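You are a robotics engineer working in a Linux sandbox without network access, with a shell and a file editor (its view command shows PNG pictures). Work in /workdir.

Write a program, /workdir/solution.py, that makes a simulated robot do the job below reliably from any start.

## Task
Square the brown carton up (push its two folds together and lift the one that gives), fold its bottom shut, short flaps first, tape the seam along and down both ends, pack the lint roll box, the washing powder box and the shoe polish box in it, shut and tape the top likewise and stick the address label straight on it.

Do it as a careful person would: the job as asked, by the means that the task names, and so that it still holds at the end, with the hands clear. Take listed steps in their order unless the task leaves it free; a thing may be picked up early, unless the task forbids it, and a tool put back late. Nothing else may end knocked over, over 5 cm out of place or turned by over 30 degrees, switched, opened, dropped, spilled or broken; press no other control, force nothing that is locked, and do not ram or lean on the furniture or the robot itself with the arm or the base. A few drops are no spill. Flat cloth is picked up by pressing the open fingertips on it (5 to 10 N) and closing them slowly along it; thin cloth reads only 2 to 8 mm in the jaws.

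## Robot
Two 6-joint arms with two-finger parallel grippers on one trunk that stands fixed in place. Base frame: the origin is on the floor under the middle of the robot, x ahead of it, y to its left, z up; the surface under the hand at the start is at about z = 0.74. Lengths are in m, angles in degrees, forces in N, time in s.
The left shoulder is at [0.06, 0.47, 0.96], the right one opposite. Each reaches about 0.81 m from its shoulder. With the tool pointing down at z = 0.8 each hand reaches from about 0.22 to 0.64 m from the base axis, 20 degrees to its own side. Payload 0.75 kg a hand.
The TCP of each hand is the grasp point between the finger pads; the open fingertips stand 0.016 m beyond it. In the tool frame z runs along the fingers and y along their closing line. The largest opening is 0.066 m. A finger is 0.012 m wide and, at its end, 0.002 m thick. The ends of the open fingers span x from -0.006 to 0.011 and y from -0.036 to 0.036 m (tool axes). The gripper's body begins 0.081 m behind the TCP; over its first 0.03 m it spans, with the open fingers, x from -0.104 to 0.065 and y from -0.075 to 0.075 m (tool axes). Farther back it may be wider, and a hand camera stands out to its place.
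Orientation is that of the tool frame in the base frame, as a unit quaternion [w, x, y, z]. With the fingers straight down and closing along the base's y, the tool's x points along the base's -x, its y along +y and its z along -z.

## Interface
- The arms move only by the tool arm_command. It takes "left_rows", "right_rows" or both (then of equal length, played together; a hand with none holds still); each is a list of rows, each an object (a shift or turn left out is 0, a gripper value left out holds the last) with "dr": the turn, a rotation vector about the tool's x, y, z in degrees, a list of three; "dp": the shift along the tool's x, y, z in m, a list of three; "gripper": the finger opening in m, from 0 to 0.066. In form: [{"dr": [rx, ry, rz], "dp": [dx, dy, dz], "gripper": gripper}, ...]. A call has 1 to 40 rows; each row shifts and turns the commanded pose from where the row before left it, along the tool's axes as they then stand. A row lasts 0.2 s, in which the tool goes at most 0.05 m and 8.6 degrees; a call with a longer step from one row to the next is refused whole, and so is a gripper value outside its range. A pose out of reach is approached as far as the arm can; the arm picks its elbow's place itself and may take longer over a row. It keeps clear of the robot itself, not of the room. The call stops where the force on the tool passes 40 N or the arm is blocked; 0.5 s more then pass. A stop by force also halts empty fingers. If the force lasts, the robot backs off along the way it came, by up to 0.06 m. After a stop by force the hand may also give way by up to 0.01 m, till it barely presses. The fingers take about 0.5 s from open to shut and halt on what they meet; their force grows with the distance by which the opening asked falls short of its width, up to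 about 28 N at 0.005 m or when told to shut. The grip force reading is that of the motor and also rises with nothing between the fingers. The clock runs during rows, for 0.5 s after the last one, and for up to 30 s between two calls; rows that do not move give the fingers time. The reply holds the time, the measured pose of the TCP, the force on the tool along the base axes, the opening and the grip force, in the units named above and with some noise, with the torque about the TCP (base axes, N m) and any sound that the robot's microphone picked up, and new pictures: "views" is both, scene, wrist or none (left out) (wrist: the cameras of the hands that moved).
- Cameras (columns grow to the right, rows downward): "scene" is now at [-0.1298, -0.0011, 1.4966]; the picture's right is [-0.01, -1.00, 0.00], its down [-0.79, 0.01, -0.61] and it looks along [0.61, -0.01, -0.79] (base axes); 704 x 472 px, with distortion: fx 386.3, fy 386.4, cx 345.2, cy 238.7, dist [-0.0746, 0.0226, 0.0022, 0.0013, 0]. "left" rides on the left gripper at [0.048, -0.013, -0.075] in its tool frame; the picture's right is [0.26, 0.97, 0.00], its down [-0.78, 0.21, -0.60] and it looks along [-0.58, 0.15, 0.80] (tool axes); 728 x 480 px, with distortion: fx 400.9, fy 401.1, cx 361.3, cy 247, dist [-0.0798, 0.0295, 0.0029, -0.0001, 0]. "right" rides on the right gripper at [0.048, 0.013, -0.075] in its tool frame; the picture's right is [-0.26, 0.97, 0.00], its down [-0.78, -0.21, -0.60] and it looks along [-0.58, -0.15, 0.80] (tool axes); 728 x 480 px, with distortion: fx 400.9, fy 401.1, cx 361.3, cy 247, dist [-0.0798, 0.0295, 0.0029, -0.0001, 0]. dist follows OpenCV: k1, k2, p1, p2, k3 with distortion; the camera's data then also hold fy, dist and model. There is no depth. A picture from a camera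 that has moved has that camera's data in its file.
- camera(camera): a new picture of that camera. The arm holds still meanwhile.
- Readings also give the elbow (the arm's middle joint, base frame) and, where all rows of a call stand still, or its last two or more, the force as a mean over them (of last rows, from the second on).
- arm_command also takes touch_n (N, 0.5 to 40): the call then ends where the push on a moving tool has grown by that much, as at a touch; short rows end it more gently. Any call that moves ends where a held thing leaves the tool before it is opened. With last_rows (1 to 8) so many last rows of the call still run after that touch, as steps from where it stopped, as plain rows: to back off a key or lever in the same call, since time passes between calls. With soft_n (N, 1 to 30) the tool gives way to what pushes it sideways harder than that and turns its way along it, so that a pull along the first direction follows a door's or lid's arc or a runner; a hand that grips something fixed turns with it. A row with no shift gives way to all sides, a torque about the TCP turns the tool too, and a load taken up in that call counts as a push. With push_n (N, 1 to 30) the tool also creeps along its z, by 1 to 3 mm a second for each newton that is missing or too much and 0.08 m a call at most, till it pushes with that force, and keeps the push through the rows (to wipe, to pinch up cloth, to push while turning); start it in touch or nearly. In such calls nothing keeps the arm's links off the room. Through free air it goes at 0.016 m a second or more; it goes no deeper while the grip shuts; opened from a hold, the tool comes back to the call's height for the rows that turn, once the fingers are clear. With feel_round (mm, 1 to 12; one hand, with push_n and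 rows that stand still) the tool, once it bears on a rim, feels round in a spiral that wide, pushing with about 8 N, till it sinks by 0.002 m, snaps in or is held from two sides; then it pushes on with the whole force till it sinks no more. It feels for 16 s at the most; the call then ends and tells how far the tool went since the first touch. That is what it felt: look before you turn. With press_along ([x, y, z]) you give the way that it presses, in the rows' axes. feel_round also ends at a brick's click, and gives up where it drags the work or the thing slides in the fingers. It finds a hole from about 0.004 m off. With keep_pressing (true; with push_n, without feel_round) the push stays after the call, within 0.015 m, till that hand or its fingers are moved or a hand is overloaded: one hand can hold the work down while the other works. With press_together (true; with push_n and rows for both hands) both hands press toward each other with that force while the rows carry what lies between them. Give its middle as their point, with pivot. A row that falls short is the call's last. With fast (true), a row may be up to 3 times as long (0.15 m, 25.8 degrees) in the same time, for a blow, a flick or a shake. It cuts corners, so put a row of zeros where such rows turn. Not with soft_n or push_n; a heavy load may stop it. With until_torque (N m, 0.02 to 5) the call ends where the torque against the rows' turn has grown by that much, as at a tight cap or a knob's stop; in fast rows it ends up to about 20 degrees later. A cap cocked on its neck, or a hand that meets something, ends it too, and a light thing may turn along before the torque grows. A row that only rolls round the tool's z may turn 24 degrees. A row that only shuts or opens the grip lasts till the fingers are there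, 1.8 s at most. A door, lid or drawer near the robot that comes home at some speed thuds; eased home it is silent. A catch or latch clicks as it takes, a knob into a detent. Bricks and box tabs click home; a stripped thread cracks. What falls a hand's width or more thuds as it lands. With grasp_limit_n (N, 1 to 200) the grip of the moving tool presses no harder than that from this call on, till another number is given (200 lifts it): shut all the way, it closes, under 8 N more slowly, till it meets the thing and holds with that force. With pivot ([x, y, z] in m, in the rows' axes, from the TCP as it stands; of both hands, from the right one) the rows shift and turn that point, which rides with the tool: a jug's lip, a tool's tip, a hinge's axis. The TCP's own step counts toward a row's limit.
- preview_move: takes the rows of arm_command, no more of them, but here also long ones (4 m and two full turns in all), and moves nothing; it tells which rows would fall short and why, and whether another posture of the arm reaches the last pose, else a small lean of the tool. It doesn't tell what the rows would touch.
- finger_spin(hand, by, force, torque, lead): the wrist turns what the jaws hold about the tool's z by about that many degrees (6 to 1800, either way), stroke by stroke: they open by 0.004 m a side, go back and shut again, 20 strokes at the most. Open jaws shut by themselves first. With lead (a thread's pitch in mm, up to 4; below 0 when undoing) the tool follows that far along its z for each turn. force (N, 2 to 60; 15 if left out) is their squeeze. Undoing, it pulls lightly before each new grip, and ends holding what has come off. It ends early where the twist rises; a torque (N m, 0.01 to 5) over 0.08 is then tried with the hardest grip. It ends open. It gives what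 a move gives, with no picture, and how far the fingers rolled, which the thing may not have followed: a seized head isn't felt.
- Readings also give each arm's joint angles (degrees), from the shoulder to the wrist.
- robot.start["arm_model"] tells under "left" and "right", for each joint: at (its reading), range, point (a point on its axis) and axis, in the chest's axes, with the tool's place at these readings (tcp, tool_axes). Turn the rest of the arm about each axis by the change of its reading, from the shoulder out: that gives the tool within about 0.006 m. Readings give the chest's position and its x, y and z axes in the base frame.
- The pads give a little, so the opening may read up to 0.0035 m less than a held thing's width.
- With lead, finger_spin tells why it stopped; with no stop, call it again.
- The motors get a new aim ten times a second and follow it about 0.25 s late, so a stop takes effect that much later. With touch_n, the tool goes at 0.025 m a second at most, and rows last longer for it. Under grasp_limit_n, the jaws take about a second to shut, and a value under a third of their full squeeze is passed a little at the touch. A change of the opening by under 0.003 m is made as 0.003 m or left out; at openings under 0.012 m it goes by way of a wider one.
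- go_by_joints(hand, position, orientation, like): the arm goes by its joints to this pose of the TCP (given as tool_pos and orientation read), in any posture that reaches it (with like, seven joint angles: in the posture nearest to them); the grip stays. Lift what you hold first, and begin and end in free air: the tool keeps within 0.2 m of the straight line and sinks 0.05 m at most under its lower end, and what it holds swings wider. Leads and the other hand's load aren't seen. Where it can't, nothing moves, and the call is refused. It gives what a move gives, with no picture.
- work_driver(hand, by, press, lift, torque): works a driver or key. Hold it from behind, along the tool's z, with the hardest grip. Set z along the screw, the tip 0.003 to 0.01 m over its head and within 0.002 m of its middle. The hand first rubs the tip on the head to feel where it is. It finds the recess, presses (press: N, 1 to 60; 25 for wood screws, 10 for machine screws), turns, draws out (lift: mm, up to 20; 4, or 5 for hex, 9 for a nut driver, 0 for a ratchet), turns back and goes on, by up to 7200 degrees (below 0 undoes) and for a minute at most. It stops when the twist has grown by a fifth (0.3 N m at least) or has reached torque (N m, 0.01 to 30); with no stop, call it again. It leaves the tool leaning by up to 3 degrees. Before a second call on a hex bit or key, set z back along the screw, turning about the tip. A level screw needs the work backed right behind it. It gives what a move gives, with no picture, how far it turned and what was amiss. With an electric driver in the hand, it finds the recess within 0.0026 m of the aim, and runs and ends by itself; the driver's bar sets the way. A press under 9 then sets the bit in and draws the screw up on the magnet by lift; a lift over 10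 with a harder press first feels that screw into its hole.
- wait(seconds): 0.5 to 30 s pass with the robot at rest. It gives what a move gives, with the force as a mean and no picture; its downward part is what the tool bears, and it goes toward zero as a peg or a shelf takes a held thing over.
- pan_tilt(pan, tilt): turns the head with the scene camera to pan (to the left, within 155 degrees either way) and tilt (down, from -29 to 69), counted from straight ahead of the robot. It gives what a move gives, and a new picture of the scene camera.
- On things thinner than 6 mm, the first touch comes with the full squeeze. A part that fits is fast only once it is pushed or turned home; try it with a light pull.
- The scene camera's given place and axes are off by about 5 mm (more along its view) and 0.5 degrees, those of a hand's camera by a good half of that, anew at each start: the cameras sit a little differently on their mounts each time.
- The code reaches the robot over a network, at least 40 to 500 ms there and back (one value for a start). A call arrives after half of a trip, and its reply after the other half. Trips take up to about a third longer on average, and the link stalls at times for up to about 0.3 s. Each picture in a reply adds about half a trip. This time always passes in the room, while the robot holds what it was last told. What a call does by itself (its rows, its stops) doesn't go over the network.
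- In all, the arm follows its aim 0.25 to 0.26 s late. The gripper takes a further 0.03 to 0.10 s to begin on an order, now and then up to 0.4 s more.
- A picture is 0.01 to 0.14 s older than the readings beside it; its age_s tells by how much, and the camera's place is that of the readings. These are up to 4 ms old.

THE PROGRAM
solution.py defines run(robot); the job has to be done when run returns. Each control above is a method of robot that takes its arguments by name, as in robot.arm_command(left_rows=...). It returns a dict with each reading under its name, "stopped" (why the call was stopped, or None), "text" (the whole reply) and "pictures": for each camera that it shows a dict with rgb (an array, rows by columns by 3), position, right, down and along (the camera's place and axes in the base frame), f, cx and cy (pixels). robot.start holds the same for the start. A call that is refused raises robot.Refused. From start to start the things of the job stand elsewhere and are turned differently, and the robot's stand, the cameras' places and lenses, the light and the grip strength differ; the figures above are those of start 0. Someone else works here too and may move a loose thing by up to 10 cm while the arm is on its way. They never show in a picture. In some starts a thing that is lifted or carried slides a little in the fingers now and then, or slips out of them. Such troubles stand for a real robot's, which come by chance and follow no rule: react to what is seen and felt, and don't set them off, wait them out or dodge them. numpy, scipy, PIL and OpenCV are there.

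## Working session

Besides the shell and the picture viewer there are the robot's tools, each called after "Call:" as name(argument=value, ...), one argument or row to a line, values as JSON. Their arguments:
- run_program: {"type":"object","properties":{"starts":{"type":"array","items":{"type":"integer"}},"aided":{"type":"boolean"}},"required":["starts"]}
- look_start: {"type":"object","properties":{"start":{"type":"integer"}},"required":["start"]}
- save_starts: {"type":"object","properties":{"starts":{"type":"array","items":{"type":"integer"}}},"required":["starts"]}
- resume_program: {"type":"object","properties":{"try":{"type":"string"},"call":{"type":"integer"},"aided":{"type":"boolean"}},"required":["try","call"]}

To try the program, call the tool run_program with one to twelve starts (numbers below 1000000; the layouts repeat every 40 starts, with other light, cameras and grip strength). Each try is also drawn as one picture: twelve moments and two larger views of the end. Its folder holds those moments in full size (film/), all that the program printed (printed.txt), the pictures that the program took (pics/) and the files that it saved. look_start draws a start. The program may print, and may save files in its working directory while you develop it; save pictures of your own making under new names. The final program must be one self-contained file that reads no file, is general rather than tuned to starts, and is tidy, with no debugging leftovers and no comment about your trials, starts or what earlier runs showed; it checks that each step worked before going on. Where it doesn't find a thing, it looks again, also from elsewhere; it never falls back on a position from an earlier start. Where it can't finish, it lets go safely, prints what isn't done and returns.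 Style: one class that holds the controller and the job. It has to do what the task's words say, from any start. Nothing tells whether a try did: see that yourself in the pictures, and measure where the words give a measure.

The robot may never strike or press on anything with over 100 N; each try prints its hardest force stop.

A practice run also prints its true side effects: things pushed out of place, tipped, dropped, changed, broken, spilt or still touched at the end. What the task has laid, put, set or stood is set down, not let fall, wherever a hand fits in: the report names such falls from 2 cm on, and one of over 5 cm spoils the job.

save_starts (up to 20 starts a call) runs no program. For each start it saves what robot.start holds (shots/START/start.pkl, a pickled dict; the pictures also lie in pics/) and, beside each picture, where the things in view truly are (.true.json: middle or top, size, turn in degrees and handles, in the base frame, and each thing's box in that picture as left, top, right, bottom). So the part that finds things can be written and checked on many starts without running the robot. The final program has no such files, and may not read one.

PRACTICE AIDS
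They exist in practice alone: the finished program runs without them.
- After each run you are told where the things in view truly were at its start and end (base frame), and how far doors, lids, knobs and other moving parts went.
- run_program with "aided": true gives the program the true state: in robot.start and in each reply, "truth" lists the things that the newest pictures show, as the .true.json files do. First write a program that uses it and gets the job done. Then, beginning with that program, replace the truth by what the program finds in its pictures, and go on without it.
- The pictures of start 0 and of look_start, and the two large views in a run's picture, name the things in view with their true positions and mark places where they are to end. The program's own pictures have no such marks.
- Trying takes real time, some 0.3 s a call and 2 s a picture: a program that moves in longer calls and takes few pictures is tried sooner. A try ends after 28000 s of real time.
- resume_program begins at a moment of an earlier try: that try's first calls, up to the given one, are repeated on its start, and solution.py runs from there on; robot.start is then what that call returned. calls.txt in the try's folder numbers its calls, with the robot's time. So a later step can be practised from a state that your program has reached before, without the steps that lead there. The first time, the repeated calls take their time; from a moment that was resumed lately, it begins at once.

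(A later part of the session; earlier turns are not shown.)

Call:
run_program(
  starts=[320,323,324,327,331,333,340,344,350,354,356,394],
)

```text
start 320: the program ran to its end; ended at 1982 s after 910 calls; force stops 0; side effects: none; picture: runs/206_start320/film.png
truly, at the start (base frame, m): brown carton middle [0.405, 0.005, 0.742], turned -90.0 degrees; lint roll box middle [0.595, 0.079, 0.763], turned 138.0 degrees; brown carton inside top [0.36, 0.005, 0.818], turned -90.0 degrees; washing powder box middle [0.629, -0.098, 0.76], turned 10.0 degrees; shoe polish box middle [0.6, -0.205, 0.758], turned -177.0 degrees; address label middle [0.55, 0.22, 0.815], turned -90.0 degrees; brown carton left wall middle [0.405, 0.04, 0.748], turned to 2.0 degrees (shut 90.0, open 0.0); brown carton left bottom flap middle [0.32, 0.04, 0.748], turned to 0.0 degrees (shut 90.0, open 0.0); label feeder middle [0.576, 0.22, 0.777], turned -90.0 degrees; brown carton left top flap middle [0.49, 0.04, 0.748], turned to 0.0 degrees (shut 90.0, open 0.0); brown carton front bottom flap middle [0.316, 0.005, 0.742], turned to 0.0 degrees (shut 90.0, open 0.0); brown carton front top flap middle [0.494, 0.005, 0.742], turned to 0.0 degrees (shut 90.0, open 0.0); brown carton back wall middle [0.405, -0.145, 0.751], turned to 178.0 degrees (shut 90.0, open 0.0); twin castor middle [0.555, 0.482, 0.784], turned -90.0 degrees; brown carton back bottom flap middle [0.316, -0.145, 0.751], turned to 0.0 degrees (shut 90.0, open 0.0); brown carton back top flap middle [0.494, -0.145, 0.751], turned to 0.0 degrees (shut 90.0, open 0.0)
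truly, at the end (base frame, m): brown carton middle [0.446, -0.092, 0.792], turned -45.0 degrees; address label middle [0.41, -0.129, 0.845], turned -134.0 degrees; red tape gun middle [0.441, -0.408, 0.769], turned 2.0 degrees; twin castor middle [0.555, 0.482, 0.784], turned -90.0 degrees; twin castor middle [0.555, 0.558, 0.784], turned -90.0 degrees; twin castor middle [0.635, 0.482, 0.784], turned -90.0 degrees; twin castor middle [0.635, 0.558, 0.784], turned -90.0 degrees; castor block middle [0.595, 0.53, 0.753], turned -90.0 degrees; brown carton back top flap middle [0.365, -0.174, 0.843], turned to 90.2 degrees (shut 90.0, open 0.0); brown carton back wall middle [0.338, -0.201, 0.792], turned to 90.7 degrees (shut 90.0, open 0.0)
truly, parts that move: brown carton left wall turns from 90 (shut) to 0 (open) degrees: 2 at the start, 2 to 135 on the way, 89.3 at the end; brown carton left bottom flap turns from 90 (shut) to 0 (open) degrees: 0 at the start, -14.3 to 100.5 on the way, 89.7 at the end; brown carton left top flap turns from 90 (shut) to 0 (open) degrees: 0 at the start, -14.3 to 98.8 on the way, 89.9 at the end; brown carton front bottom flap turns from 90 (shut) to 0 (open) degrees: 0 at the start, 0 to 90.9 on the way, 90 at the end; brown carton front top flap turns from 90 (shut) to 0 (open) degrees: 0 at the start, -90.8 to 90.3 on the way, 90.3 at the end; brown carton back wall turns from 90 (shut) to 0 (open) degrees: 178 at the start, 45 to 178 on the way, 90.7 at the end; brown carton back bottom flap turns from 90 (shut) to 0 (open) degrees: 0 at the start, -8.7 to 90.4 on the way, 90.2 at the end; brown carton back top flap turns from 90 (shut) to 0 (open) degrees: 0 at the start, -1 to 90.8 on the way, 90.2 at the end

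start 323: the program ran to its end; ended at 2046 s after 983 calls; force stops 0; side effects: none; picture: runs/206_start323/film.png
truly, at the start (base frame, m): lint roll box middle [0.509, 0.027, 0.763], turned 143.0 degrees; brown carton inside top [0.264, -0.055, 0.818], turned -75.0 degrees; washing powder box middle [0.566, -0.114, 0.76], turned -126.0 degrees; shoe polish box middle [0.567, -0.242, 0.758], turned 14.0 degrees; address label middle [0.412, 0.196, 0.815], turned -81.0 degrees; brown carton back wall middle [0.346, -0.188, 0.751], turned to 178.0 degrees (shut 90.0, open 0.0); brown carton back bottom flap middle [0.26, -0.211, 0.751], turned to 0.0 degrees (shut 90.0, open 0.0); brown carton back top flap middle [0.432, -0.165, 0.751], turned to 0.0 degrees (shut 90.0, open 0.0); label feeder middle [0.438, 0.2, 0.777], turned -81.0 degrees; brown carton left wall middle [0.298, -0.009, 0.748], turned to 2.0 degrees (shut 90.0, open 0.0); brown carton front bottom flap middle [0.221, -0.067, 0.742], turned to 0.0 degrees (shut 90.0, open 0.0); brown carton front top flap middle [0.393, -0.02, 0.742], turned to 0.0 degrees (shut 90.0, open 0.0); brown carton left bottom flap middle [0.216, -0.032, 0.748], turned to 0.0 degrees (shut 90.0, open 0.0); brown carton left top flap middle [0.38, 0.013, 0.748], turned to 0.0 degrees (shut 90.0, open 0.0); red tape gun middle [0.4, -0.445, 0.769], turned 20.0 degrees; twin castor middle [0.505, 0.433, 0.784], turned -90.0 degrees
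truly, at the end (base frame, m): brown carton middle [0.451, -0.09, 0.792], turned -46.0 degrees; address label middle [0.415, -0.126, 0.845], turned -135.0 degrees; red tape gun middle [0.392, -0.447, 0.769], turned 18.0 degrees; twin castor middle [0.505, 0.509, 0.784], turned -90.0 degrees; twin castor middle [0.505, 0.433, 0.784], turned -90.0 degrees; twin castor middle [0.585, 0.509, 0.784], turned -90.0 degrees; twin castor middle [0.585, 0.433, 0.784], turned -90.0 degrees; castor block middle [0.545, 0.48, 0.753], turned -90.0 degrees; brown carton back top flap middle [0.372, -0.174, 0.843], turned to 90.2 degrees (shut 90.0, open 0.0); brown carton back wall middle [0.345, -0.2, 0.792], turned to 92.6 degrees (shut 90.0, open 0.0)
truly, parts that move: brown carton back wall turns from 90 (shut) to 0 (open) degrees: 178 at the start, 45 to 178 on the way, 92.6 at the end; brown carton back bottom flap turns from 90 (shut) to 0 (open) degrees: 0 at the start, -8 to 90.3 on the way, 90.3 at the end; brown carton back top flap turns from 90 (shut) to 0 (open) degrees: 0 at the start, -1.7 to 90.6 on the way, 90.2 at the end; brown carton left wall turns from 90 (shut) to 0 (open) degrees: 2 at the start, 2 to 135 on the way, 87.4 at the end; brown carton front bottom flap turns from 90 (shut) to 0 (open) degrees: 0 at the start, -0.3 to 90.6 on the way, 90.1 at the end; brown carton front top flap turns from 90 (shut) to 0 (open) degrees: 0 at the start, -84 to 90.3 on the way, 90.3 at the end; brown carton left bottom flap turns from 90 (shut) to 0 (open) degrees: 0 at the start, -11.4 to 99.9 on the way, 89.8 at the end; brown carton left top flap turns from 90 (shut) to 0 (open) degrees: 0 at the start, -12.6 to 97.8 on the way, 90 at the end

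start 324: the program ran to its end; ended at 1902 s after 922 calls; force stops 0; side effects: none; picture: runs/206_start324/film.png
truly, at the start (base frame, m): brown carton middle [0.31, -0.089, 0.742], turned -95.0 degrees; lint roll box middle [0.339, 0.14, 0.763], turned -41.0 degrees; brown carton inside top [0.266, -0.085, 0.818], turned -95.0 degrees; washing powder box middle [0.515, -0.089, 0.76], turned 51.0 degrees; shoe polish box middle [0.523, -0.299, 0.758], turned -10.0 degrees; address label middle [0.465, 0.137, 0.815], turned -71.0 degrees; brown carton back top flap middle [0.386, -0.245, 0.751], turned to 0.0 degrees (shut 90.0, open 0.0); red tape gun middle [0.373, -0.442, 0.769], turned -1.0 degrees; brown carton back wall middle [0.297, -0.238, 0.751], turned to 178.0 degrees (shut 90.0, open 0.0); brown carton left bottom flap middle [0.228, -0.046, 0.748], turned to 0.0 degrees (shut 90.0, open 0.0); brown carton left wall middle [0.313, -0.054, 0.748], turned to 2.0 degrees (shut 90.0, open 0.0); brown carton back bottom flap middle [0.209, -0.231, 0.751], turned to 0.0 degrees (shut 90.0, open 0.0); brown carton front top flap middle [0.399, -0.096, 0.742], turned to 0.0 degrees (shut 90.0, open 0.0); brown carton front bottom flap middle [0.222, -0.081, 0.742], turned to 0.0 degrees (shut 90.0, open 0.0); brown carton left top flap middle [0.398, -0.061, 0.748], turned to 0.0 degrees (shut 90.0, open 0.0); label feeder middle [0.49, 0.146, 0.777], turned -71.0 degrees
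truly, at the end (base frame, m): address label middle [0.405, -0.124, 0.845], turned -135.0 degrees; twin castor middle [0.455, 0.459, 0.784], turned -90.0 degrees; red tape gun middle [0.367, -0.448, 0.769], turned -4.0 degrees; twin castor middle [0.455, 0.382, 0.784], turned -90.0 degrees; twin castor middle [0.535, 0.458, 0.784], turned -90.0 degrees; twin castor middle [0.535, 0.382, 0.784], turned -90.0 degrees; castor block middle [0.495, 0.43, 0.753], turned -90.0 degrees; brown carton back top flap middle [0.358, -0.169, 0.843], turned to 90.2 degrees (shut 90.0, open 0.0); brown carton back wall middle [0.331, -0.195, 0.792], turned to 90.1 degrees (shut 90.0, open 0.0)
truly, parts that move: brown carton back top flap turns from 90 (shut) to 0 (open) degrees: 0 at the start, -1.5 to 90.8 on the way, 90.2 at the end; brown carton back wall turns from 90 (shut) to 0 (open) degrees: 178 at the start, 45 to 178 on the way, 90.1 at the end; brown carton left bottom flap turns from 90 (shut) to 0 (open) degrees: 0 at the start, -14.6 to 100.2 on the way, 89.7 at the end; brown carton left wall turns from 90 (shut) to 0 (open) degrees: 2 at the start, 2 to 135 on the way, 89.9 at the end; brown carton back bottom flap turns from 90 (shut) to 0 (open) degrees: 0 at the start, -20.6 to 90.3 on the way, 90.2 at the end; brown carton front top flap turns from 90 (shut) to 0 (open) degrees: 0 at the start, -85.8 to 90.4 on the way, 90.3 at the end; brown carton front bottom flap turns from 90 (shut) to 0 (open) degrees: 0 at the start, -4.4 to 90.8 on the way, 90.1 at the end; brown carton left top flap turns from 90 (shut) to 0 (open) degrees: 0 at the start, -14.3 to 97.2 on the way, 90 at the end

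start 327: the program ran to its end; ended at 1750 s after 856 calls; force stops 0; side effects: none; picture: runs/206_start327/film.png
truly, at the start (base frame, m): brown carton middle [0.355, -0.045, 0.742], turned -90.0 degrees; lint roll box middle [0.578, -0.03, 0.763], turned -51.0 degrees; brown carton inside top [0.31, -0.045, 0.818], turned -90.0 degrees; washing powder box middle [0.578, -0.162, 0.76], turned -83.0 degrees; shoe polish box middle [0.558, -0.306, 0.758], turned 154.0 degrees; address label middle [0.5, 0.17, 0.815], turned -90.0 degrees; brown carton back top flap middle [0.444, -0.195, 0.751], turned to 0.0 degrees (shut 90.0, open 0.0); brown carton back wall middle [0.355, -0.195, 0.751], turned to 178.0 degrees (shut 90.0, open 0.0); red tape gun middle [0.394, -0.453, 0.769], turned 5.0 degrees; brown carton left wall middle [0.355, -0.01, 0.748], turned to 2.0 degrees (shut 90.0, open 0.0); brown carton back bottom flap middle [0.266, -0.195, 0.751], turned to 0.0 degrees (shut 90.0, open 0.0); brown carton left bottom flap middle [0.27, -0.01, 0.748], turned to 0.0 degrees (shut 90.0, open 0.0); brown carton left top flap middle [0.44, -0.01, 0.748], turned to 0.0 degrees (shut 90.0, open 0.0); label feeder middle [0.526, 0.17, 0.777], turned -90.0 degrees; brown carton front bottom flap middle [0.266, -0.045, 0.742], turned to 0.0 degrees (shut 90.0, open 0.0); brown carton front top flap middle [0.444, -0.045, 0.742], turned to 0.0 degrees (shut 90.0, open 0.0)
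truly, at the end (base frame, m): brown carton middle [0.452, -0.092, 0.792], turned -46.0 degrees; address label middle [0.413, -0.127, 0.845], turned -135.0 degrees; twin castor middle [0.505, 0.508, 0.784], turned -90.0 degrees; red tape gun middle [0.38, -0.449, 0.769], turned 7.0 degrees; twin castor middle [0.505, 0.432, 0.784], turned -90.0 degrees; twin castor middle [0.585, 0.508, 0.784], turned -90.0 degrees; twin castor middle [0.585, 0.432, 0.784], turned -90.0 degrees; castor block middle [0.545, 0.48, 0.753], turned -90.0 degrees; brown carton back top flap middle [0.372, -0.175, 0.843], turned to 90.2 degrees (shut 90.0, open 0.0); brown carton back wall middle [0.345, -0.202, 0.792], turned to 91.6 degrees (shut 90.0, open 0.0)
truly, parts that move: brown carton back top flap turns from 90 (shut) to 0 (open) degrees: 0 at the start, -1.4 to 90.7 on the way, 90.2 at the end; brown carton back wall turns from 90 (shut) to 0 (open) degrees: 178 at the start, 45 to 178 on the way, 91.6 at the end; brown carton left wall turns from 90 (shut) to 0 (open) degrees: 2 at the start, 2 to 135 on the way, 88.4 at the end; brown carton back bottom flap turns from 90 (shut) to 0 (open) degrees: 0 at the start, -23 to 90.3 on the way, 90 at the end; brown carton left bottom flap turns from 90 (shut) to 0 (open) degrees: 0 at the start, -12.9 to 100.1 on the way, 89.7 at the end; brown carton left top flap turns from 90 (shut) to 0 (open) degrees: 0 at the start, -13.2 to 97.3 on the way, 89.9 at the end; brown carton front bottom flap turns from 90 (shut) to 0 (open) degrees: 0 at the start, -0.1 to 90.7 on the way, 90 at the end; brown carton front top flap turns from 90 (shut) to 0 (open) degrees: 0 at the start, -88.3 to 90.3 on the way, 90.3 at the end

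start 331: the program ran to its end; ended at 1924 s after 890 calls; force stops 0; side effects: none; picture: runs/206_start331/film.png
truly, at the start (base frame, m): brown carton middle [0.385, 0.077, 0.742], turned -99.0 degrees; lint roll box middle [0.61, 0.091, 0.763], turned 134.0 degrees; brown carton inside top [0.341, 0.084, 0.818], turned -99.0 degrees; washing powder box middle [0.5, 0.282, 0.76], turned -92.0 degrees; shoe polish box middle [0.57, -0.087, 0.758], turned -52.0 degrees; address label middle [0.6, 0.289, 0.815], turned -94.0 degrees; brown carton back bottom flap middle [0.273, -0.056, 0.751], turned to 0.0 degrees (shut 90.0, open 0.0); brown carton back wall middle [0.36, -0.071, 0.751], turned to 178.0 degrees (shut 90.0, open 0.0); brown carton left bottom flap middle [0.307, 0.125, 0.748], turned to 0.0 degrees (shut 90.0, open 0.0); brown carton left wall middle [0.391, 0.111, 0.748], turned to 2.0 degrees (shut 90.0, open 0.0); brown carton front bottom flap middle [0.298, 0.091, 0.742], turned to 0.0 degrees (shut 90.0, open 0.0); brown carton left top flap middle [0.475, 0.097, 0.748], turned to 0.0 degrees (shut 90.0, open 0.0); brown carton back top flap middle [0.448, -0.086, 0.751], turned to 0.0 degrees (shut 90.0, open 0.0); brown carton front top flap middle [0.473, 0.062, 0.742], turned to 0.0 degrees (shut 90.0, open 0.0); label feeder middle [0.626, 0.287, 0.777], turned -94.0 degrees; twin castor middle [0.555, 0.532, 0.784], turned -90.0 degrees
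truly, at the end (base frame, m): address label middle [0.412, -0.116, 0.845], turned -133.0 degrees; twin castor middle [0.555, 0.532, 0.784], turned -90.0 degrees; twin castor middle [0.555, 0.608, 0.784], turned -90.0 degrees; red tape gun middle [0.52, -0.355, 0.769], turned -6.0 degrees; twin castor middle [0.635, 0.532, 0.784], turned -90.0 degrees; castor block middle [0.595, 0.58, 0.753], turned -90.0 degrees; twin castor middle [0.635, 0.608, 0.784], turned -90.0 degrees; brown carton back top flap middle [0.372, -0.163, 0.843], turned to 90.2 degrees (shut 90.0, open 0.0); brown carton back wall middle [0.345, -0.19, 0.792], turned to 91.0 degrees (shut 90.0, open 0.0)
truly, parts that move: brown carton back bottom flap turns from 90 (shut) to 0 (open) degrees: 0 at the start, -9 to 90.3 on the way, 90.1 at the end; brown carton back wall turns from 90 (shut) to 0 (open) degrees: 178 at the start, 45 to 178 on the way, 91 at the end; brown carton left bottom flap turns from 90 (shut) to 0 (open) degrees: 0 at the start, -13.6 to 100.2 on the way, 89.8 at the end; brown carton left wall turns from 90 (shut) to 0 (open) degrees: 2 at the start, 2 to 135 on the way, 89 at the end; brown carton front bottom flap turns from 90 (shut) to 0 (open) degrees: 0 at the start, -0.1 to 90.8 on the way, 90.1 at the end; brown carton left top flap turns from 90 (shut) to 0 (open) degrees: 0 at the start, -14.2 to 98.1 on the way, 90 at the end; brown carton back top flap turns from 90 (shut) to 0 (open) degrees: 0 at the start, -1.3 to 90.7 on the way, 90.2 at the end; brown carton front top flap turns from 90 (shut) to 0 (open) degrees: 0 at the start, -91.2 to 90.3 on the way, 90.3 at the end

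start 333: the program ran to its end; ended at 1702 s after 877 calls; force stops 0; side effects: none; picture: runs/206_start333/film.png
truly, at the start (base frame, m): brown carton middle [0.359, -0.023, 0.742], turned -100.0 degrees; lint roll box middle [0.593, 0.09, 0.763], turned -173.0 degrees; brown carton inside top [0.315, -0.015, 0.818], turned -100.0 degrees; washing powder box middle [0.559, -0.048, 0.76], turned -112.0 degrees; shoe polish box middle [0.521, -0.241, 0.758], turned 17.0 degrees; address label middle [0.481, 0.233, 0.815], turned -77.0 degrees; brown carton left bottom flap middle [0.281, 0.027, 0.748], turned to 0.0 degrees (shut 90.0, open 0.0); brown carton back wall middle [0.332, -0.17, 0.751], turned to 178.0 degrees (shut 90.0, open 0.0); brown carton left wall middle [0.365, 0.012, 0.748], turned to 2.0 degrees (shut 90.0, open 0.0); brown carton back bottom flap middle [0.245, -0.155, 0.751], turned to 0.0 degrees (shut 90.0, open 0.0); brown carton back top flap middle [0.42, -0.186, 0.751], turned to 0.0 degrees (shut 90.0, open 0.0); brown carton front bottom flap middle [0.271, -0.007, 0.742], turned to 0.0 degrees (shut 90.0, open 0.0); brown carton left top flap middle [0.449, -0.003, 0.748], turned to 0.0 degrees (shut 90.0, open 0.0); label feeder middle [0.506, 0.239, 0.777], turned -77.0 degrees; brown carton front top flap middle [0.446, -0.038, 0.742], turned to 0.0 degrees (shut 90.0, open 0.0); red tape gun middle [0.363, -0.408, 0.769], turned 7.0 degrees
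truly, at the end (base frame, m): address label middle [0.405, -0.124, 0.845], turned -135.0 degrees; twin castor middle [0.505, 0.483, 0.784], turned -90.0 degrees; twin castor middle [0.505, 0.559, 0.784], turned -90.0 degrees; red tape gun middle [0.354, -0.413, 0.769], turned 3.0 degrees; twin castor middle [0.585, 0.483, 0.784], turned -90.0 degrees; twin castor middle [0.585, 0.559, 0.784], turned -90.0 degrees; castor block middle [0.545, 0.53, 0.753], turned -90.0 degrees; brown carton back top flap middle [0.363, -0.171, 0.843], turned to 90.2 degrees (shut 90.0, open 0.0); brown carton back wall middle [0.336, -0.197, 0.792], turned to 91.0 degrees (shut 90.0, open 0.0)
truly, parts that move: brown carton left bottom flap turns from 90 (shut) to 0 (open) degrees: 0 at the start, -12.7 to 97.4 on the way, 89.7 at the end; brown carton back wall turns from 90 (shut) to 0 (open) degrees: 178 at the start, 45 to 178 on the way, 91 at the end; brown carton left wall turns from 90 (shut) to 0 (open) degrees: 2 at the start, 2 to 135 on the way, 89 at the end; brown carton back bottom flap turns from 90 (shut) to 0 (open) degrees: 0 at the start, -9.2 to 90.3 on the way, 90.1 at the end; brown carton back top flap turns from 90 (shut) to 0 (open) degrees: 0 at the start, -1.8 to 90.6 on the way, 90.2 at the end; brown carton front bottom flap turns from 90 (shut) to 0 (open) degrees: 0 at the start, -1.5 to 90.7 on the way, 90.1 at the end; brown carton left top flap turns from 90 (shut) to 0 (open) degrees: 0 at the start, -13.4 to 93.9 on the way, 89.9 at the end; brown carton front top flap turns from 90 (shut) to 0 (open) degrees: 0 at the start, -88.1 to 90.3 on the way, 90.3 at the end

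start 340: the program ran to its end; ended at 1782 s after 909 calls; force stops 0; side effects: none; picture: runs/206_start340/film.png
truly, at the start (base frame, m): brown carton middle [0.344, -0.021, 0.742], turned -85.0 degrees; lint roll box middle [0.622, 0.142, 0.763], turned -4.0 degrees; brown carton inside top [0.3, -0.026, 0.818], turned -85.0 degrees; washing powder box middle [0.581, -0.037, 0.76], turned -114.0 degrees; shoe polish box middle [0.578, -0.193, 0.758], turned -85.0 degrees; address label middle [0.458, 0.213, 0.815], turned -85.0 degrees; brown carton left wall middle [0.341, 0.014, 0.748], turned to 2.0 degrees (shut 90.0, open 0.0); brown carton left top flap middle [0.425, 0.022, 0.748], turned to 0.0 degrees (shut 90.0, open 0.0); brown carton left bottom flap middle [0.256, 0.006, 0.748], turned to 0.0 degrees (shut 90.0, open 0.0); label feeder middle [0.484, 0.215, 0.777], turned -85.0 degrees; brown carton front top flap middle [0.432, -0.013, 0.742], turned to 0.0 degrees (shut 90.0, open 0.0); brown carton front bottom flap middle [0.256, -0.03, 0.742], turned to 0.0 degrees (shut 90.0, open 0.0); brown carton back wall middle [0.358, -0.171, 0.751], turned to 178.0 degrees (shut 90.0, open 0.0); brown carton back top flap middle [0.446, -0.162, 0.751], turned to 0.0 degrees (shut 90.0, open 0.0); brown carton back bottom flap middle [0.27, -0.179, 0.751], turned to 0.0 degrees (shut 90.0, open 0.0)
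truly, at the end (base frame, m): brown carton middle [0.439, -0.057, 0.792], turned -45.0 degrees; address label middle [0.408, -0.097, 0.845], turned -133.0 degrees; twin castor middle [0.505, 0.482, 0.784], turned -90.0 degrees; twin castor middle [0.505, 0.558, 0.784], turned -90.0 degrees; red tape gun middle [0.383, -0.35, 0.769], turned -2.0 degrees; twin castor middle [0.585, 0.482, 0.784], turned -90.0 degrees; twin castor middle [0.585, 0.558, 0.784], turned -90.0 degrees; castor block middle [0.545, 0.53, 0.753], turned -90.0 degrees
truly, parts that move: brown carton left wall turns from 90 (shut) to 0 (open) degrees: 2 at the start, 2 to 135 on the way, 87.6 at the end; brown carton left top flap turns from 90 (shut) to 0 (open) degrees: 0 at the start, -13.9 to 100.2 on the way, 90 at the end; brown carton left bottom flap turns from 90 (shut) to 0 (open) degrees: 0 at the start, -13.8 to 101.9 on the way, 89.7 at the end; brown carton front top flap turns from 90 (shut) to 0 (open) degrees: 0 at the start, -89.4 to 90.3 on the way, 90.3 at the end; brown carton front bottom flap turns from 90 (shut) to 0 (open) degrees: 0 at the start, 0 to 90.6 on the way, 90 at the end; brown carton back wall turns from 90 (shut) to 0 (open) degrees: 178 at the start, 45 to 178 on the way, 92.4 at the end; brown carton back top flap turns from 90 (shut) to 0 (open) degrees: 0 at the start, -1.6 to 90.5 on the way, 90.2 at the end; brown carton back bottom flap turns from 90 (shut) to 0 (open) degrees: 0 at the start, -20.2 to 90.4 on the way, 90.1 at the end

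start 344: the program ran to its end; ended at 1734 s after 844 calls; force stops 0; side effects: none; picture: runs/206_start344/film.png
truly, at the start (base frame, m): brown carton middle [0.355, 0.055, 0.742], turned -90.0 degrees; lint roll box middle [0.595, 0.089, 0.763], turned -40.0 degrees; brown carton inside top [0.31, 0.055, 0.818], turned -90.0 degrees; washing powder box middle [0.565, -0.069, 0.76], turned -126.0 degrees; shoe polish box middle [0.599, -0.184, 0.758], turned -40.0 degrees; address label middle [0.5, 0.27, 0.815], turned -90.0 degrees; label feeder middle [0.526, 0.27, 0.777], turned -90.0 degrees; brown carton back bottom flap middle [0.266, -0.095, 0.751], turned to 0.0 degrees (shut 90.0, open 0.0); brown carton back wall middle [0.355, -0.095, 0.751], turned to 178.0 degrees (shut 90.0, open 0.0); brown carton left top flap middle [0.44, 0.09, 0.748], turned to 0.0 degrees (shut 90.0, open 0.0); brown carton left wall middle [0.355, 0.09, 0.748], turned to 2.0 degrees (shut 90.0, open 0.0); brown carton front bottom flap middle [0.266, 0.055, 0.742], turned to 0.0 degrees (shut 90.0, open 0.0); brown carton back top flap middle [0.444, -0.095, 0.751], turned to 0.0 degrees (shut 90.0, open 0.0); brown carton left bottom flap middle [0.27, 0.09, 0.748], turned to 0.0 degrees (shut 90.0, open 0.0); brown carton front top flap middle [0.444, 0.055, 0.742], turned to 0.0 degrees (shut 90.0, open 0.0); twin castor middle [0.505, 0.532, 0.784], turned -90.0 degrees
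truly, at the end (base frame, m): brown carton middle [0.435, -0.069, 0.792], turned -45.0 degrees; address label middle [0.404, -0.107, 0.845], turned -134.0 degrees; twin castor middle [0.505, 0.532, 0.784], turned -90.0 degrees; twin castor middle [0.505, 0.608, 0.784], turned -90.0 degrees; red tape gun middle [0.388, -0.357, 0.769], turned 3.0 degrees; twin castor middle [0.585, 0.532, 0.784], turned -90.0 degrees; twin castor middle [0.585, 0.608, 0.784], turned -90.0 degrees; castor block middle [0.545, 0.58, 0.753], turned -90.0 degrees; label feeder middle [0.526, 0.27, 0.777], turned -90.0 degrees; brown carton back top flap middle [0.356, -0.154, 0.843], turned to 90.2 degrees (shut 90.0, open 0.0)
truly, parts that move: brown carton back bottom flap turns from 90 (shut) to 0 (open) degrees: 0 at the start, -15.5 to 90.4 on the way, 90 at the end; brown carton back wall turns from 90 (shut) to 0 (open) degrees: 178 at the start, 45 to 178 on the way, 91.3 at the end; brown carton left top flap turns from 90 (shut) to 0 (open) degrees: 0 at the start, -14.5 to 100.9 on the way, 90 at the end; brown carton left wall turns from 90 (shut) to 0 (open) degrees: 2 at the start, 2 to 135 on the way, 88.7 at the end; brown carton front bottom flap turns from 90 (shut) to 0 (open) degrees: 0 at the start, -0.2 to 90.9 on the way, 90 at the end; brown carton back top flap turns from 90 (shut) to 0 (open) degrees: 0 at the start, -1.5 to 90.7 on the way, 90.2 at the end; brown carton left bottom flap turns from 90 (shut) to 0 (open) degrees: 0 at the start, -14.7 to 102.1 on the way, 89.8 at the end; brown carton front top flap turns from 90 (shut) to 0 (open) degrees: 0 at the start, -85.9 to 90.4 on the way, 90.3 at the end

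start 350: the program ran to its end; ended at 1844 s after 953 calls; force stops 0; side effects: none; picture: runs/206_start350/film.png
truly, at the start (base frame, m): brown carton middle [0.351, 0.044, 0.742], turned -84.0 degrees; lint roll box middle [0.603, 0.163, 0.763], turned -79.0 degrees; brown carton inside top [0.306, 0.039, 0.818], turned -84.0 degrees; washing powder box middle [0.36, 0.244, 0.76], turned 132.0 degrees; shoe polish box middle [0.566, -0.027, 0.758], turned -92.0 degrees; address label middle [0.592, 0.278, 0.815], turned -76.0 degrees; brown carton back wall middle [0.366, -0.105, 0.751], turned to 178.0 degrees (shut 90.0, open 0.0); brown carton back bottom flap middle [0.277, -0.114, 0.751], turned to 0.0 degrees (shut 90.0, open 0.0); brown carton back top flap middle [0.454, -0.097, 0.751], turned to 0.0 degrees (shut 90.0, open 0.0); brown carton left wall middle [0.347, 0.079, 0.748], turned to 2.0 degrees (shut 90.0, open 0.0); brown carton front bottom flap middle [0.262, 0.035, 0.742], turned to 0.0 degrees (shut 90.0, open 0.0); brown carton front top flap middle [0.439, 0.053, 0.742], turned to 0.0 degrees (shut 90.0, open 0.0); brown carton left bottom flap middle [0.263, 0.07, 0.748], turned to 0.0 degrees (shut 90.0, open 0.0); brown carton left top flap middle [0.432, 0.087, 0.748], turned to 0.0 degrees (shut 90.0, open 0.0); label feeder middle [0.617, 0.285, 0.777], turned -76.0 degrees; twin castor middle [0.555, 0.532, 0.784], turned -90.0 degrees
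truly, at the end (base frame, m): address label middle [0.392, -0.054, 0.845], turned -129.0 degrees; twin castor middle [0.555, 0.532, 0.784], turned -90.0 degrees; twin castor middle [0.555, 0.608, 0.784], turned -90.0 degrees; red tape gun middle [0.436, -0.324, 0.769], turned 33.0 degrees; twin castor middle [0.635, 0.532, 0.784], turned -90.0 degrees; castor block middle [0.595, 0.58, 0.753], turned -90.0 degrees; twin castor middle [0.635, 0.608, 0.784], turned -90.0 degrees
truly, parts that move: brown carton back wall turns from 90 (shut) to 0 (open) degrees: 178 at the start, 45 to 178 on the way, 91.5 at the end; brown carton back bottom flap turns from 90 (shut) to 0 (open) degrees: 0 at the start, -21.1 to 90.4 on the way, 90 at the end; brown carton back top flap turns from 90 (shut) to 0 (open) degrees: 0 at the start, -1.6 to 90.6 on the way, 90.2 at the end; brown carton left wall turns from 90 (shut) to 0 (open) degrees: 2 at the start, 2 to 135 on the way, 88.5 at the end; brown carton front bottom flap turns from 90 (shut) to 0 (open) degrees: 0 at the start, -1.6 to 90.8 on the way, 90 at the end; brown carton front top flap turns from 90 (shut) to 0 (open) degrees: 0 at the start, -85.7 to 90.3 on the way, 90.3 at the end; brown carton left bottom flap turns from 90 (shut) to 0 (open) degrees: 0 at the start, -13.7 to 101.9 on the way, 89.8 at the end; brown carton left top flap turns from 90 (shut) to 0 (open) degrees: 0 at the start, -14.6 to 107 on the way, 90 at the end

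start 354: the program ran to its end; ended at 1708 s after 885 calls; force stops 0; side effects: none; picture: runs/206_start354/film.png
truly, at the start (base frame, m): brown carton middle [0.314, -0.068, 0.742], turned -83.0 degrees; lint roll box middle [0.526, 0.053, 0.763], turned 11.0 degrees; brown carton inside top [0.269, -0.074, 0.818], turned -83.0 degrees; washing powder box middle [0.566, -0.092, 0.76], turned 40.0 degrees; shoe polish box middle [0.583, -0.235, 0.758], turned 48.0 degrees; address label middle [0.517, 0.241, 0.815], turned -101.0 degrees; brown carton back wall middle [0.332, -0.217, 0.751], turned to 178.0 degrees (shut 90.0, open 0.0); brown carton back top flap middle [0.42, -0.206, 0.751], turned to 0.0 degrees (shut 90.0, open 0.0); brown carton left top flap middle [0.394, -0.023, 0.748], turned to 0.0 degrees (shut 90.0, open 0.0); brown carton back bottom flap middle [0.244, -0.228, 0.751], turned to 0.0 degrees (shut 90.0, open 0.0); brown carton left wall middle [0.309, -0.033, 0.748], turned to 2.0 degrees (shut 90.0, open 0.0); brown carton front top flap middle [0.402, -0.057, 0.742], turned to 0.0 degrees (shut 90.0, open 0.0); brown carton left bottom flap middle [0.225, -0.044, 0.748], turned to 0.0 degrees (shut 90.0, open 0.0); brown carton front bottom flap middle [0.225, -0.079, 0.742], turned to 0.0 degrees (shut 90.0, open 0.0); label feeder middle [0.542, 0.236, 0.777], turned -101.0 degrees; red tape gun middle [0.466, -0.409, 0.769], turned -2.0 degrees
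truly, at the end (base frame, m): brown carton middle [0.446, -0.094, 0.792], turned -47.0 degrees; address label middle [0.411, -0.13, 0.845], turned -135.0 degrees; twin castor middle [0.505, 0.482, 0.784], turned -90.0 degrees; twin castor middle [0.505, 0.558, 0.784], turned -90.0 degrees; red tape gun middle [0.461, -0.415, 0.769], turned -5.0 degrees; twin castor middle [0.585, 0.482, 0.784], turned -90.0 degrees; twin castor middle [0.585, 0.558, 0.784], turned -90.0 degrees; castor block middle [0.545, 0.53, 0.753], turned -90.0 degrees; brown carton back top flap middle [0.364, -0.176, 0.843], turned to 90.2 degrees (shut 90.0, open 0.0); brown carton back wall middle [0.336, -0.202, 0.792], turned to 92.2 degrees (shut 90.0, open 0.0)
truly, parts that move: brown carton back wall turns from 90 (shut) to 0 (open) degrees: 178 at the start, 45 to 178 on the way, 92.2 at the end; brown carton back top flap turns from 90 (shut) to 0 (open) degrees: 0 at the start, -1.4 to 90.6 on the way, 90.2 at the end; brown carton left top flap turns from 90 (shut) to 0 (open) degrees: 0 at the start, -13.6 to 104.5 on the way, 90 at the end; brown carton back bottom flap turns from 90 (shut) to 0 (open) degrees: 0 at the start, -8.6 to 90.4 on the way, 90 at the end; brown carton left wall turns from 90 (shut) to 0 (open) degrees: 2 at the start, 2 to 135 on the way, 87.8 at the end; brown carton front top flap turns from 90 (shut) to 0 (open) degrees: 0 at the start, -92.2 to 90.4 on the way, 90.3 at the end; brown carton left bottom flap turns from 90 (shut) to 0 (open) degrees: 0 at the start, -13.5 to 104.9 on the way, 89.8 at the end; brown carton front bottom flap turns from 90 (shut) to 0 (open) degrees: 0 at the start, -0.1 to 90.8 on the way, 90 at the end

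start 356: the program ran to its end; ended at 1712 s after 870 calls; force stops 0; side effects: none; picture: runs/206_start356/film.png
truly, at the start (base frame, m): brown carton middle [0.405, 0.055, 0.742], turned -90.0 degrees; lint roll box middle [0.446, 0.255, 0.763], turned -129.0 degrees; brown carton inside top [0.36, 0.055, 0.818], turned -90.0 degrees; washing powder box middle [0.642, -0.079, 0.76], turned 123.0 degrees; shoe polish box middle [0.609, -0.174, 0.758], turned -75.0 degrees; address label middle [0.55, 0.27, 0.815], turned -90.0 degrees; label feeder middle [0.576, 0.27, 0.777], turned -90.0 degrees; brown carton left wall middle [0.405, 0.09, 0.748], turned to 2.0 degrees (shut 90.0, open 0.0); brown carton left top flap middle [0.49, 0.09, 0.748], turned to 0.0 degrees (shut 90.0, open 0.0); brown carton left bottom flap middle [0.32, 0.09, 0.748], turned to 0.0 degrees (shut 90.0, open 0.0); twin castor middle [0.555, 0.533, 0.784], turned -90.0 degrees; brown carton front top flap middle [0.494, 0.055, 0.742], turned to 0.0 degrees (shut 90.0, open 0.0); brown carton front bottom flap middle [0.316, 0.055, 0.742], turned to 0.0 degrees (shut 90.0, open 0.0); twin castor middle [0.635, 0.533, 0.784], turned -90.0 degrees; twin castor middle [0.555, 0.609, 0.784], turned -90.0 degrees; castor block middle [0.595, 0.58, 0.753], turned -90.0 degrees
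truly, at the end (base frame, m): brown carton middle [0.436, -0.037, 0.792], turned -42.0 degrees; address label middle [0.401, -0.079, 0.845], turned -130.0 degrees; twin castor middle [0.555, 0.533, 0.784], turned -90.0 degrees; twin castor middle [0.555, 0.609, 0.784], turned -90.0 degrees; red tape gun middle [0.434, -0.353, 0.769], turned 3.0 degrees; twin castor middle [0.635, 0.533, 0.784], turned -90.0 degrees; twin castor middle [0.635, 0.609, 0.784], turned -90.0 degrees; castor block middle [0.595, 0.58, 0.753], turned -90.0 degrees
truly, parts that move: brown carton left wall turns from 90 (shut) to 0 (open) degrees: 2 at the start, 2 to 135 on the way, 88.6 at the end; brown carton left top flap turns from 90 (shut) to 0 (open) degrees: 0 at the start, -13.8 to 101.6 on the way, 89.9 at the end; brown carton left bottom flap turns from 90 (shut) to 0 (open) degrees: 0 at the start, -12.3 to 102.2 on the way, 89.8 at the end; brown carton front top flap turns from 90 (shut) to 0 (open) degrees: 0 at the start, -86.5 to 90.3 on the way, 90.3 at the end; brown carton front bottom flap turns from 90 (shut) to 0 (open) degrees: 0 at the start, -0.2 to 90.9 on the way, 90.1 at the end; brown carton back top flap turns from 90 (shut) to 0 (open) degrees: 0 at the start, -1.5 to 90.7 on the way, 90.2 at the end; brown carton back wall turns from 90 (shut) to 0 (open) degrees: 178 at the start, 45 to 178 on the way, 91.4 at the end; brown carton back bottom flap turns from 90 (shut) to 0 (open) degrees: 0 at the start, -8.2 to 90.3 on the way, 90.2 at the end

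start 394: the program ran to its end; ended at 1742 s after 854 calls; force stops 0; side effects: post gun on the floor; picture: runs/206_start394/film.png
truly, at the start (base frame, m): lint roll box middle [0.526, 0.053, 0.763], turned 11.0 degrees; brown carton inside top [0.269, -0.074, 0.818], turned -83.0 degrees; washing powder box middle [0.566, -0.092, 0.76], turned 40.0 degrees; shoe polish box middle [0.583, -0.235, 0.758], turned 48.0 degrees; address label middle [0.517, 0.241, 0.815], turned -101.0 degrees; twin castor middle [0.505, 0.558, 0.784], turned -90.0 degrees; brown carton back wall middle [0.332, -0.217, 0.751], turned to 178.0 degrees (shut 90.0, open 0.0); brown carton left wall middle [0.309, -0.033, 0.748], turned to 2.0 degrees (shut 90.0, open 0.0); brown carton back top flap middle [0.42, -0.206, 0.751], turned to 0.0 degrees (shut 90.0, open 0.0); brown carton back bottom flap middle [0.244, -0.228, 0.751], turned to 0.0 degrees (shut 90.0, open 0.0); brown carton front top flap middle [0.402, -0.057, 0.742], turned to 0.0 degrees (shut 90.0, open 0.0); brown carton front bottom flap middle [0.225, -0.079, 0.742], turned to 0.0 degrees (shut 90.0, open 0.0); brown carton left top flap middle [0.394, -0.023, 0.748], turned to 0.0 degrees (shut 90.0, open 0.0); brown carton left bottom flap middle [0.225, -0.044, 0.748], turned to 0.0 degrees (shut 90.0, open 0.0); twin castor middle [0.505, 0.482, 0.784], turned -90.0 degrees; twin castor middle [0.585, 0.558, 0.784], turned -90.0 degrees
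truly, at the end (base frame, m): brown carton middle [0.447, -0.094, 0.792], turned -46.0 degrees; address label middle [0.517, 0.241, 0.815], turned -101.0 degrees; twin castor middle [0.505, 0.482, 0.784], turned -90.0 degrees; twin castor middle [0.505, 0.558, 0.784], turned -90.0 degrees; twin castor middle [0.585, 0.482, 0.784], turned -90.0 degrees; twin castor middle [0.585, 0.558, 0.784], turned -90.0 degrees; castor block middle [0.545, 0.53, 0.753], turned -90.0 degrees; brown carton right top flap middle [0.444, -0.202, 0.834], turned to 98.4 degrees (shut 90.0, open 0.0); brown carton back top flap middle [0.366, -0.176, 0.843], turned to 90.3 degrees (shut 90.0, open 0.0); brown carton back wall middle [0.338, -0.203, 0.792], turned to 91.2 degrees (shut 90.0, open 0.0); brown carton right wall middle [0.47, -0.228, 0.792], turned to 88.8 degrees (shut 90.0, open 0.0)
truly, parts that move: brown carton back wall turns from 90 (shut) to 0 (open) degrees: 178 at the start, 45 to 178 on the way, 91.2 at the end; brown carton left wall turns from 90 (shut) to 0 (open) degrees: 2 at the start, 2 to 135 on the way, 88.8 at the end; brown carton back top flap turns from 90 (shut) to 0 (open) degrees: 0 at the start, -0.9 to 90.8 on the way, 90.3 at the end; brown carton back bottom flap turns from 90 (shut) to 0 (open) degrees: 0 at the start, -8.6 to 90.4 on the way, 90.2 at the end; brown carton front top flap turns from 90 (shut) to 0 (open) degrees: 0 at the start, -94.3 to 90.5 on the way, 90.3 at the end; brown carton front bottom flap turns from 90 (shut) to 0 (open) degrees: 0 at the start, -0.6 to 91 on the way, 90 at the end; brown carton left top flap turns from 90 (shut) to 0 (open) degrees: 0 at the start, -14 to 104.8 on the way, 90 at the end; brown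 carton left bottom flap turns from 90 (shut) to 0 (open) degrees: 0 at the start, -13.9 to 104.6 on the way, 89.8 at the end
Stopped: the tape gun is lost. Not done: tape the top, stick the label on, put the tape gun back
```

```bash
cd /workdir && cmp solution.py tmp/final_206.py && echo same; wc -l solution.py; ls runs | tail -30; cat runs/206_start394/printed.txt; ls runs/206_start394 runs/206_start394/pics | head -150; cat dev/ends.py; cat dev/hidden.py
```

```text
same
2472 solution.py
204_start298
204_start301
204_start302
204_start303
204_start305
204_start307
205_start308
205_start309
205_start311
205_start312
205_start313
205_start314
205_start315
205_start317
205_start318
205_start319
205_start336
205_start339
206_start320
206_start323
206_start324
206_start327
206_start331
206_start333
206_start340
206_start344
206_start350
206_start354
206_start356
206_start394
Stopped: the tape gun is lost. Not done: tape the top, stick the label on, put the tape gun back
runs/206_start394:
calls.txt
film
film.png
pics
printed.txt
solution.py

runs/206_start394/pics:
000_left.json
000_left.png
000_right.json
000_right.png
000_scene.json
000_scene.png
006_scene.json
006_scene.png
007_scene.json
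007_scene.png
008_scene.json
008_scene.png
011_left.json
011_left.png
015_left.json
015_left.png
019_left.json
019_left.png
028_left.json
028_left.png
036_left.json
036_left.png
040_left.json
040_left.png
048_left.json
048_left.png
054_left.json
054_left.png
060_right.json
060_right.png
064_right.json
064_right.png
068_right.json
068_right.png
076_right.json
076_right.png
085_right.json
085_right.png
089_right.json
089_right.png
096_right.json
096_right.png
102_right.json
102_right.png
105_scene.json
105_scene.png
113_scene.json
113_scene.png
128_scene.json
128_scene.png
135_scene.json
135_scene.png
136_left.json
136_left.png
137_right.json
137_right.png
157_scene.json
157_scene.png
163_scene.json
163_scene.png
177_scene.json
177_scene.png
184_scene.json
184_scene.png
194_scene.json
194_scene.png
200_scene.json
200_scene.png
213_scene.json
213_scene.png
218_scene.json
218_scene.png
230_scene.json
230_scene.png
241_scene.json
241_scene.png
254_scene.json
254_scene.png
259_scene.json
259_scene.png
270_scene.json
270_scene.png
281_scene.json
281_scene.png
297_right.json
297_right.png
298_scene.json
298_scene.png
307_scene.json
307_scene.png
309_scene.json
309_scene.png
310_left.json
310_left.png
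321_scene.json
321_scene.png
323_scene.json
323_scene.png
330_scene.json
330_scene.png
332_scene.json
332_scene.png
334_scene.json
334_scene.png
336_scene.json
336_scene.png
360_scene.json
360_scene.png
361_scene.json
361_scene.png
366_scene.json
366_scene.png
367_scene.json
367_scene.png
368_scene.json
368_scene.png
372_right.json
372_right.png
378_left.json
378_left.png
392_left.json
392_left.png
405_scene.json
405_scene.png
418_scene.json
418_scene.png
430_scene.json
430_scene.png
437_scene.json
437_scene.png
450_scene.json
450_scene.png
454_left.json
454_left.png
469_scene.json
469_scene.png
481_scene.json
481_scene.png
482_scene.json
482_scene.png
491_scene.json
import sys,glob,json,re,numpy as np,cv2
from PIL import Image
runs=[]
for a in sys.argv[1:]: runs+=sorted(glob.glob(f'/workdir/runs/{a}*'))
tiles=[]
for r in runs:
    f=sorted(glob.glob(r+'/pics/*_scene.png'),key=lambda s:int(re.search(r'(\d+)_scene',s).group(1)))[-1]
    j=json.load(open(f[:-4]+'.json')); im=np.array(Image.open(f).convert('RGB'))
    p=np.array([0.39,-0.145,0.81])-np.array(j['position'])
    x,y,z=p@j['right'],p@j['down'],p@j['along']
    u,v=int(j['cx']+j['f']*x/z),int(j['cy']+j['f']*y/z)
    t=cv2.resize(im[v-70:v+70,u-70:u+70],None,fx=3,fy=3,interpolation=cv2.INTER_CUBIC)
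    cv2.putText(t,r.split('/')[-1],(5,20),0,0.6,(255,0,0),2); tiles.append(t)
while len(tiles)%3: tiles.append(0*tiles[0])
Image.fromarray(np.vstack([np.hstack(tiles[i:i+3]) for i in range(0,len(tiles),3)])).save('/workdir/tmp/m.png')
import glob,re,sys
from PIL import Image,ImageDraw
R=sorted(glob.glob(f'/workdir/runs/{sys.argv[1]}*')); W,H=250,190
m=Image.new('RGB',(8*W,(len(R)+1)//2*H))
for k,r in enumerate(R):
    P=sorted(glob.glob(r+'/pics/*.png'),key=lambda p:int(p.split('/')[-1].split('_')[0])); s=''.join(p.split('_')[-1][0] for p in P)
    T=list(re.finditer('rssslsssssssssssr',s)); assert len(T)==2
    for j,(i,box) in enumerate(((T[0].end()-2,(290,130,550,328)),(T[0].end()-1,(48,0,680,480)),(T[1].start()-11,(250,130,510,328)),(T[1].end()-1,(48,0,680,480)))):
        im=Image.open(P[i]).convert('RGB').crop(box).resize((W,H),Image.LANCZOS)
        if j==0: ImageDraw.Draw(im).text((3,3),r[-3:],fill='red')
        m.paste(im,((k%2*4+j)*W,k//2*H))
m.save('/workdir/tmp/m.png')
```

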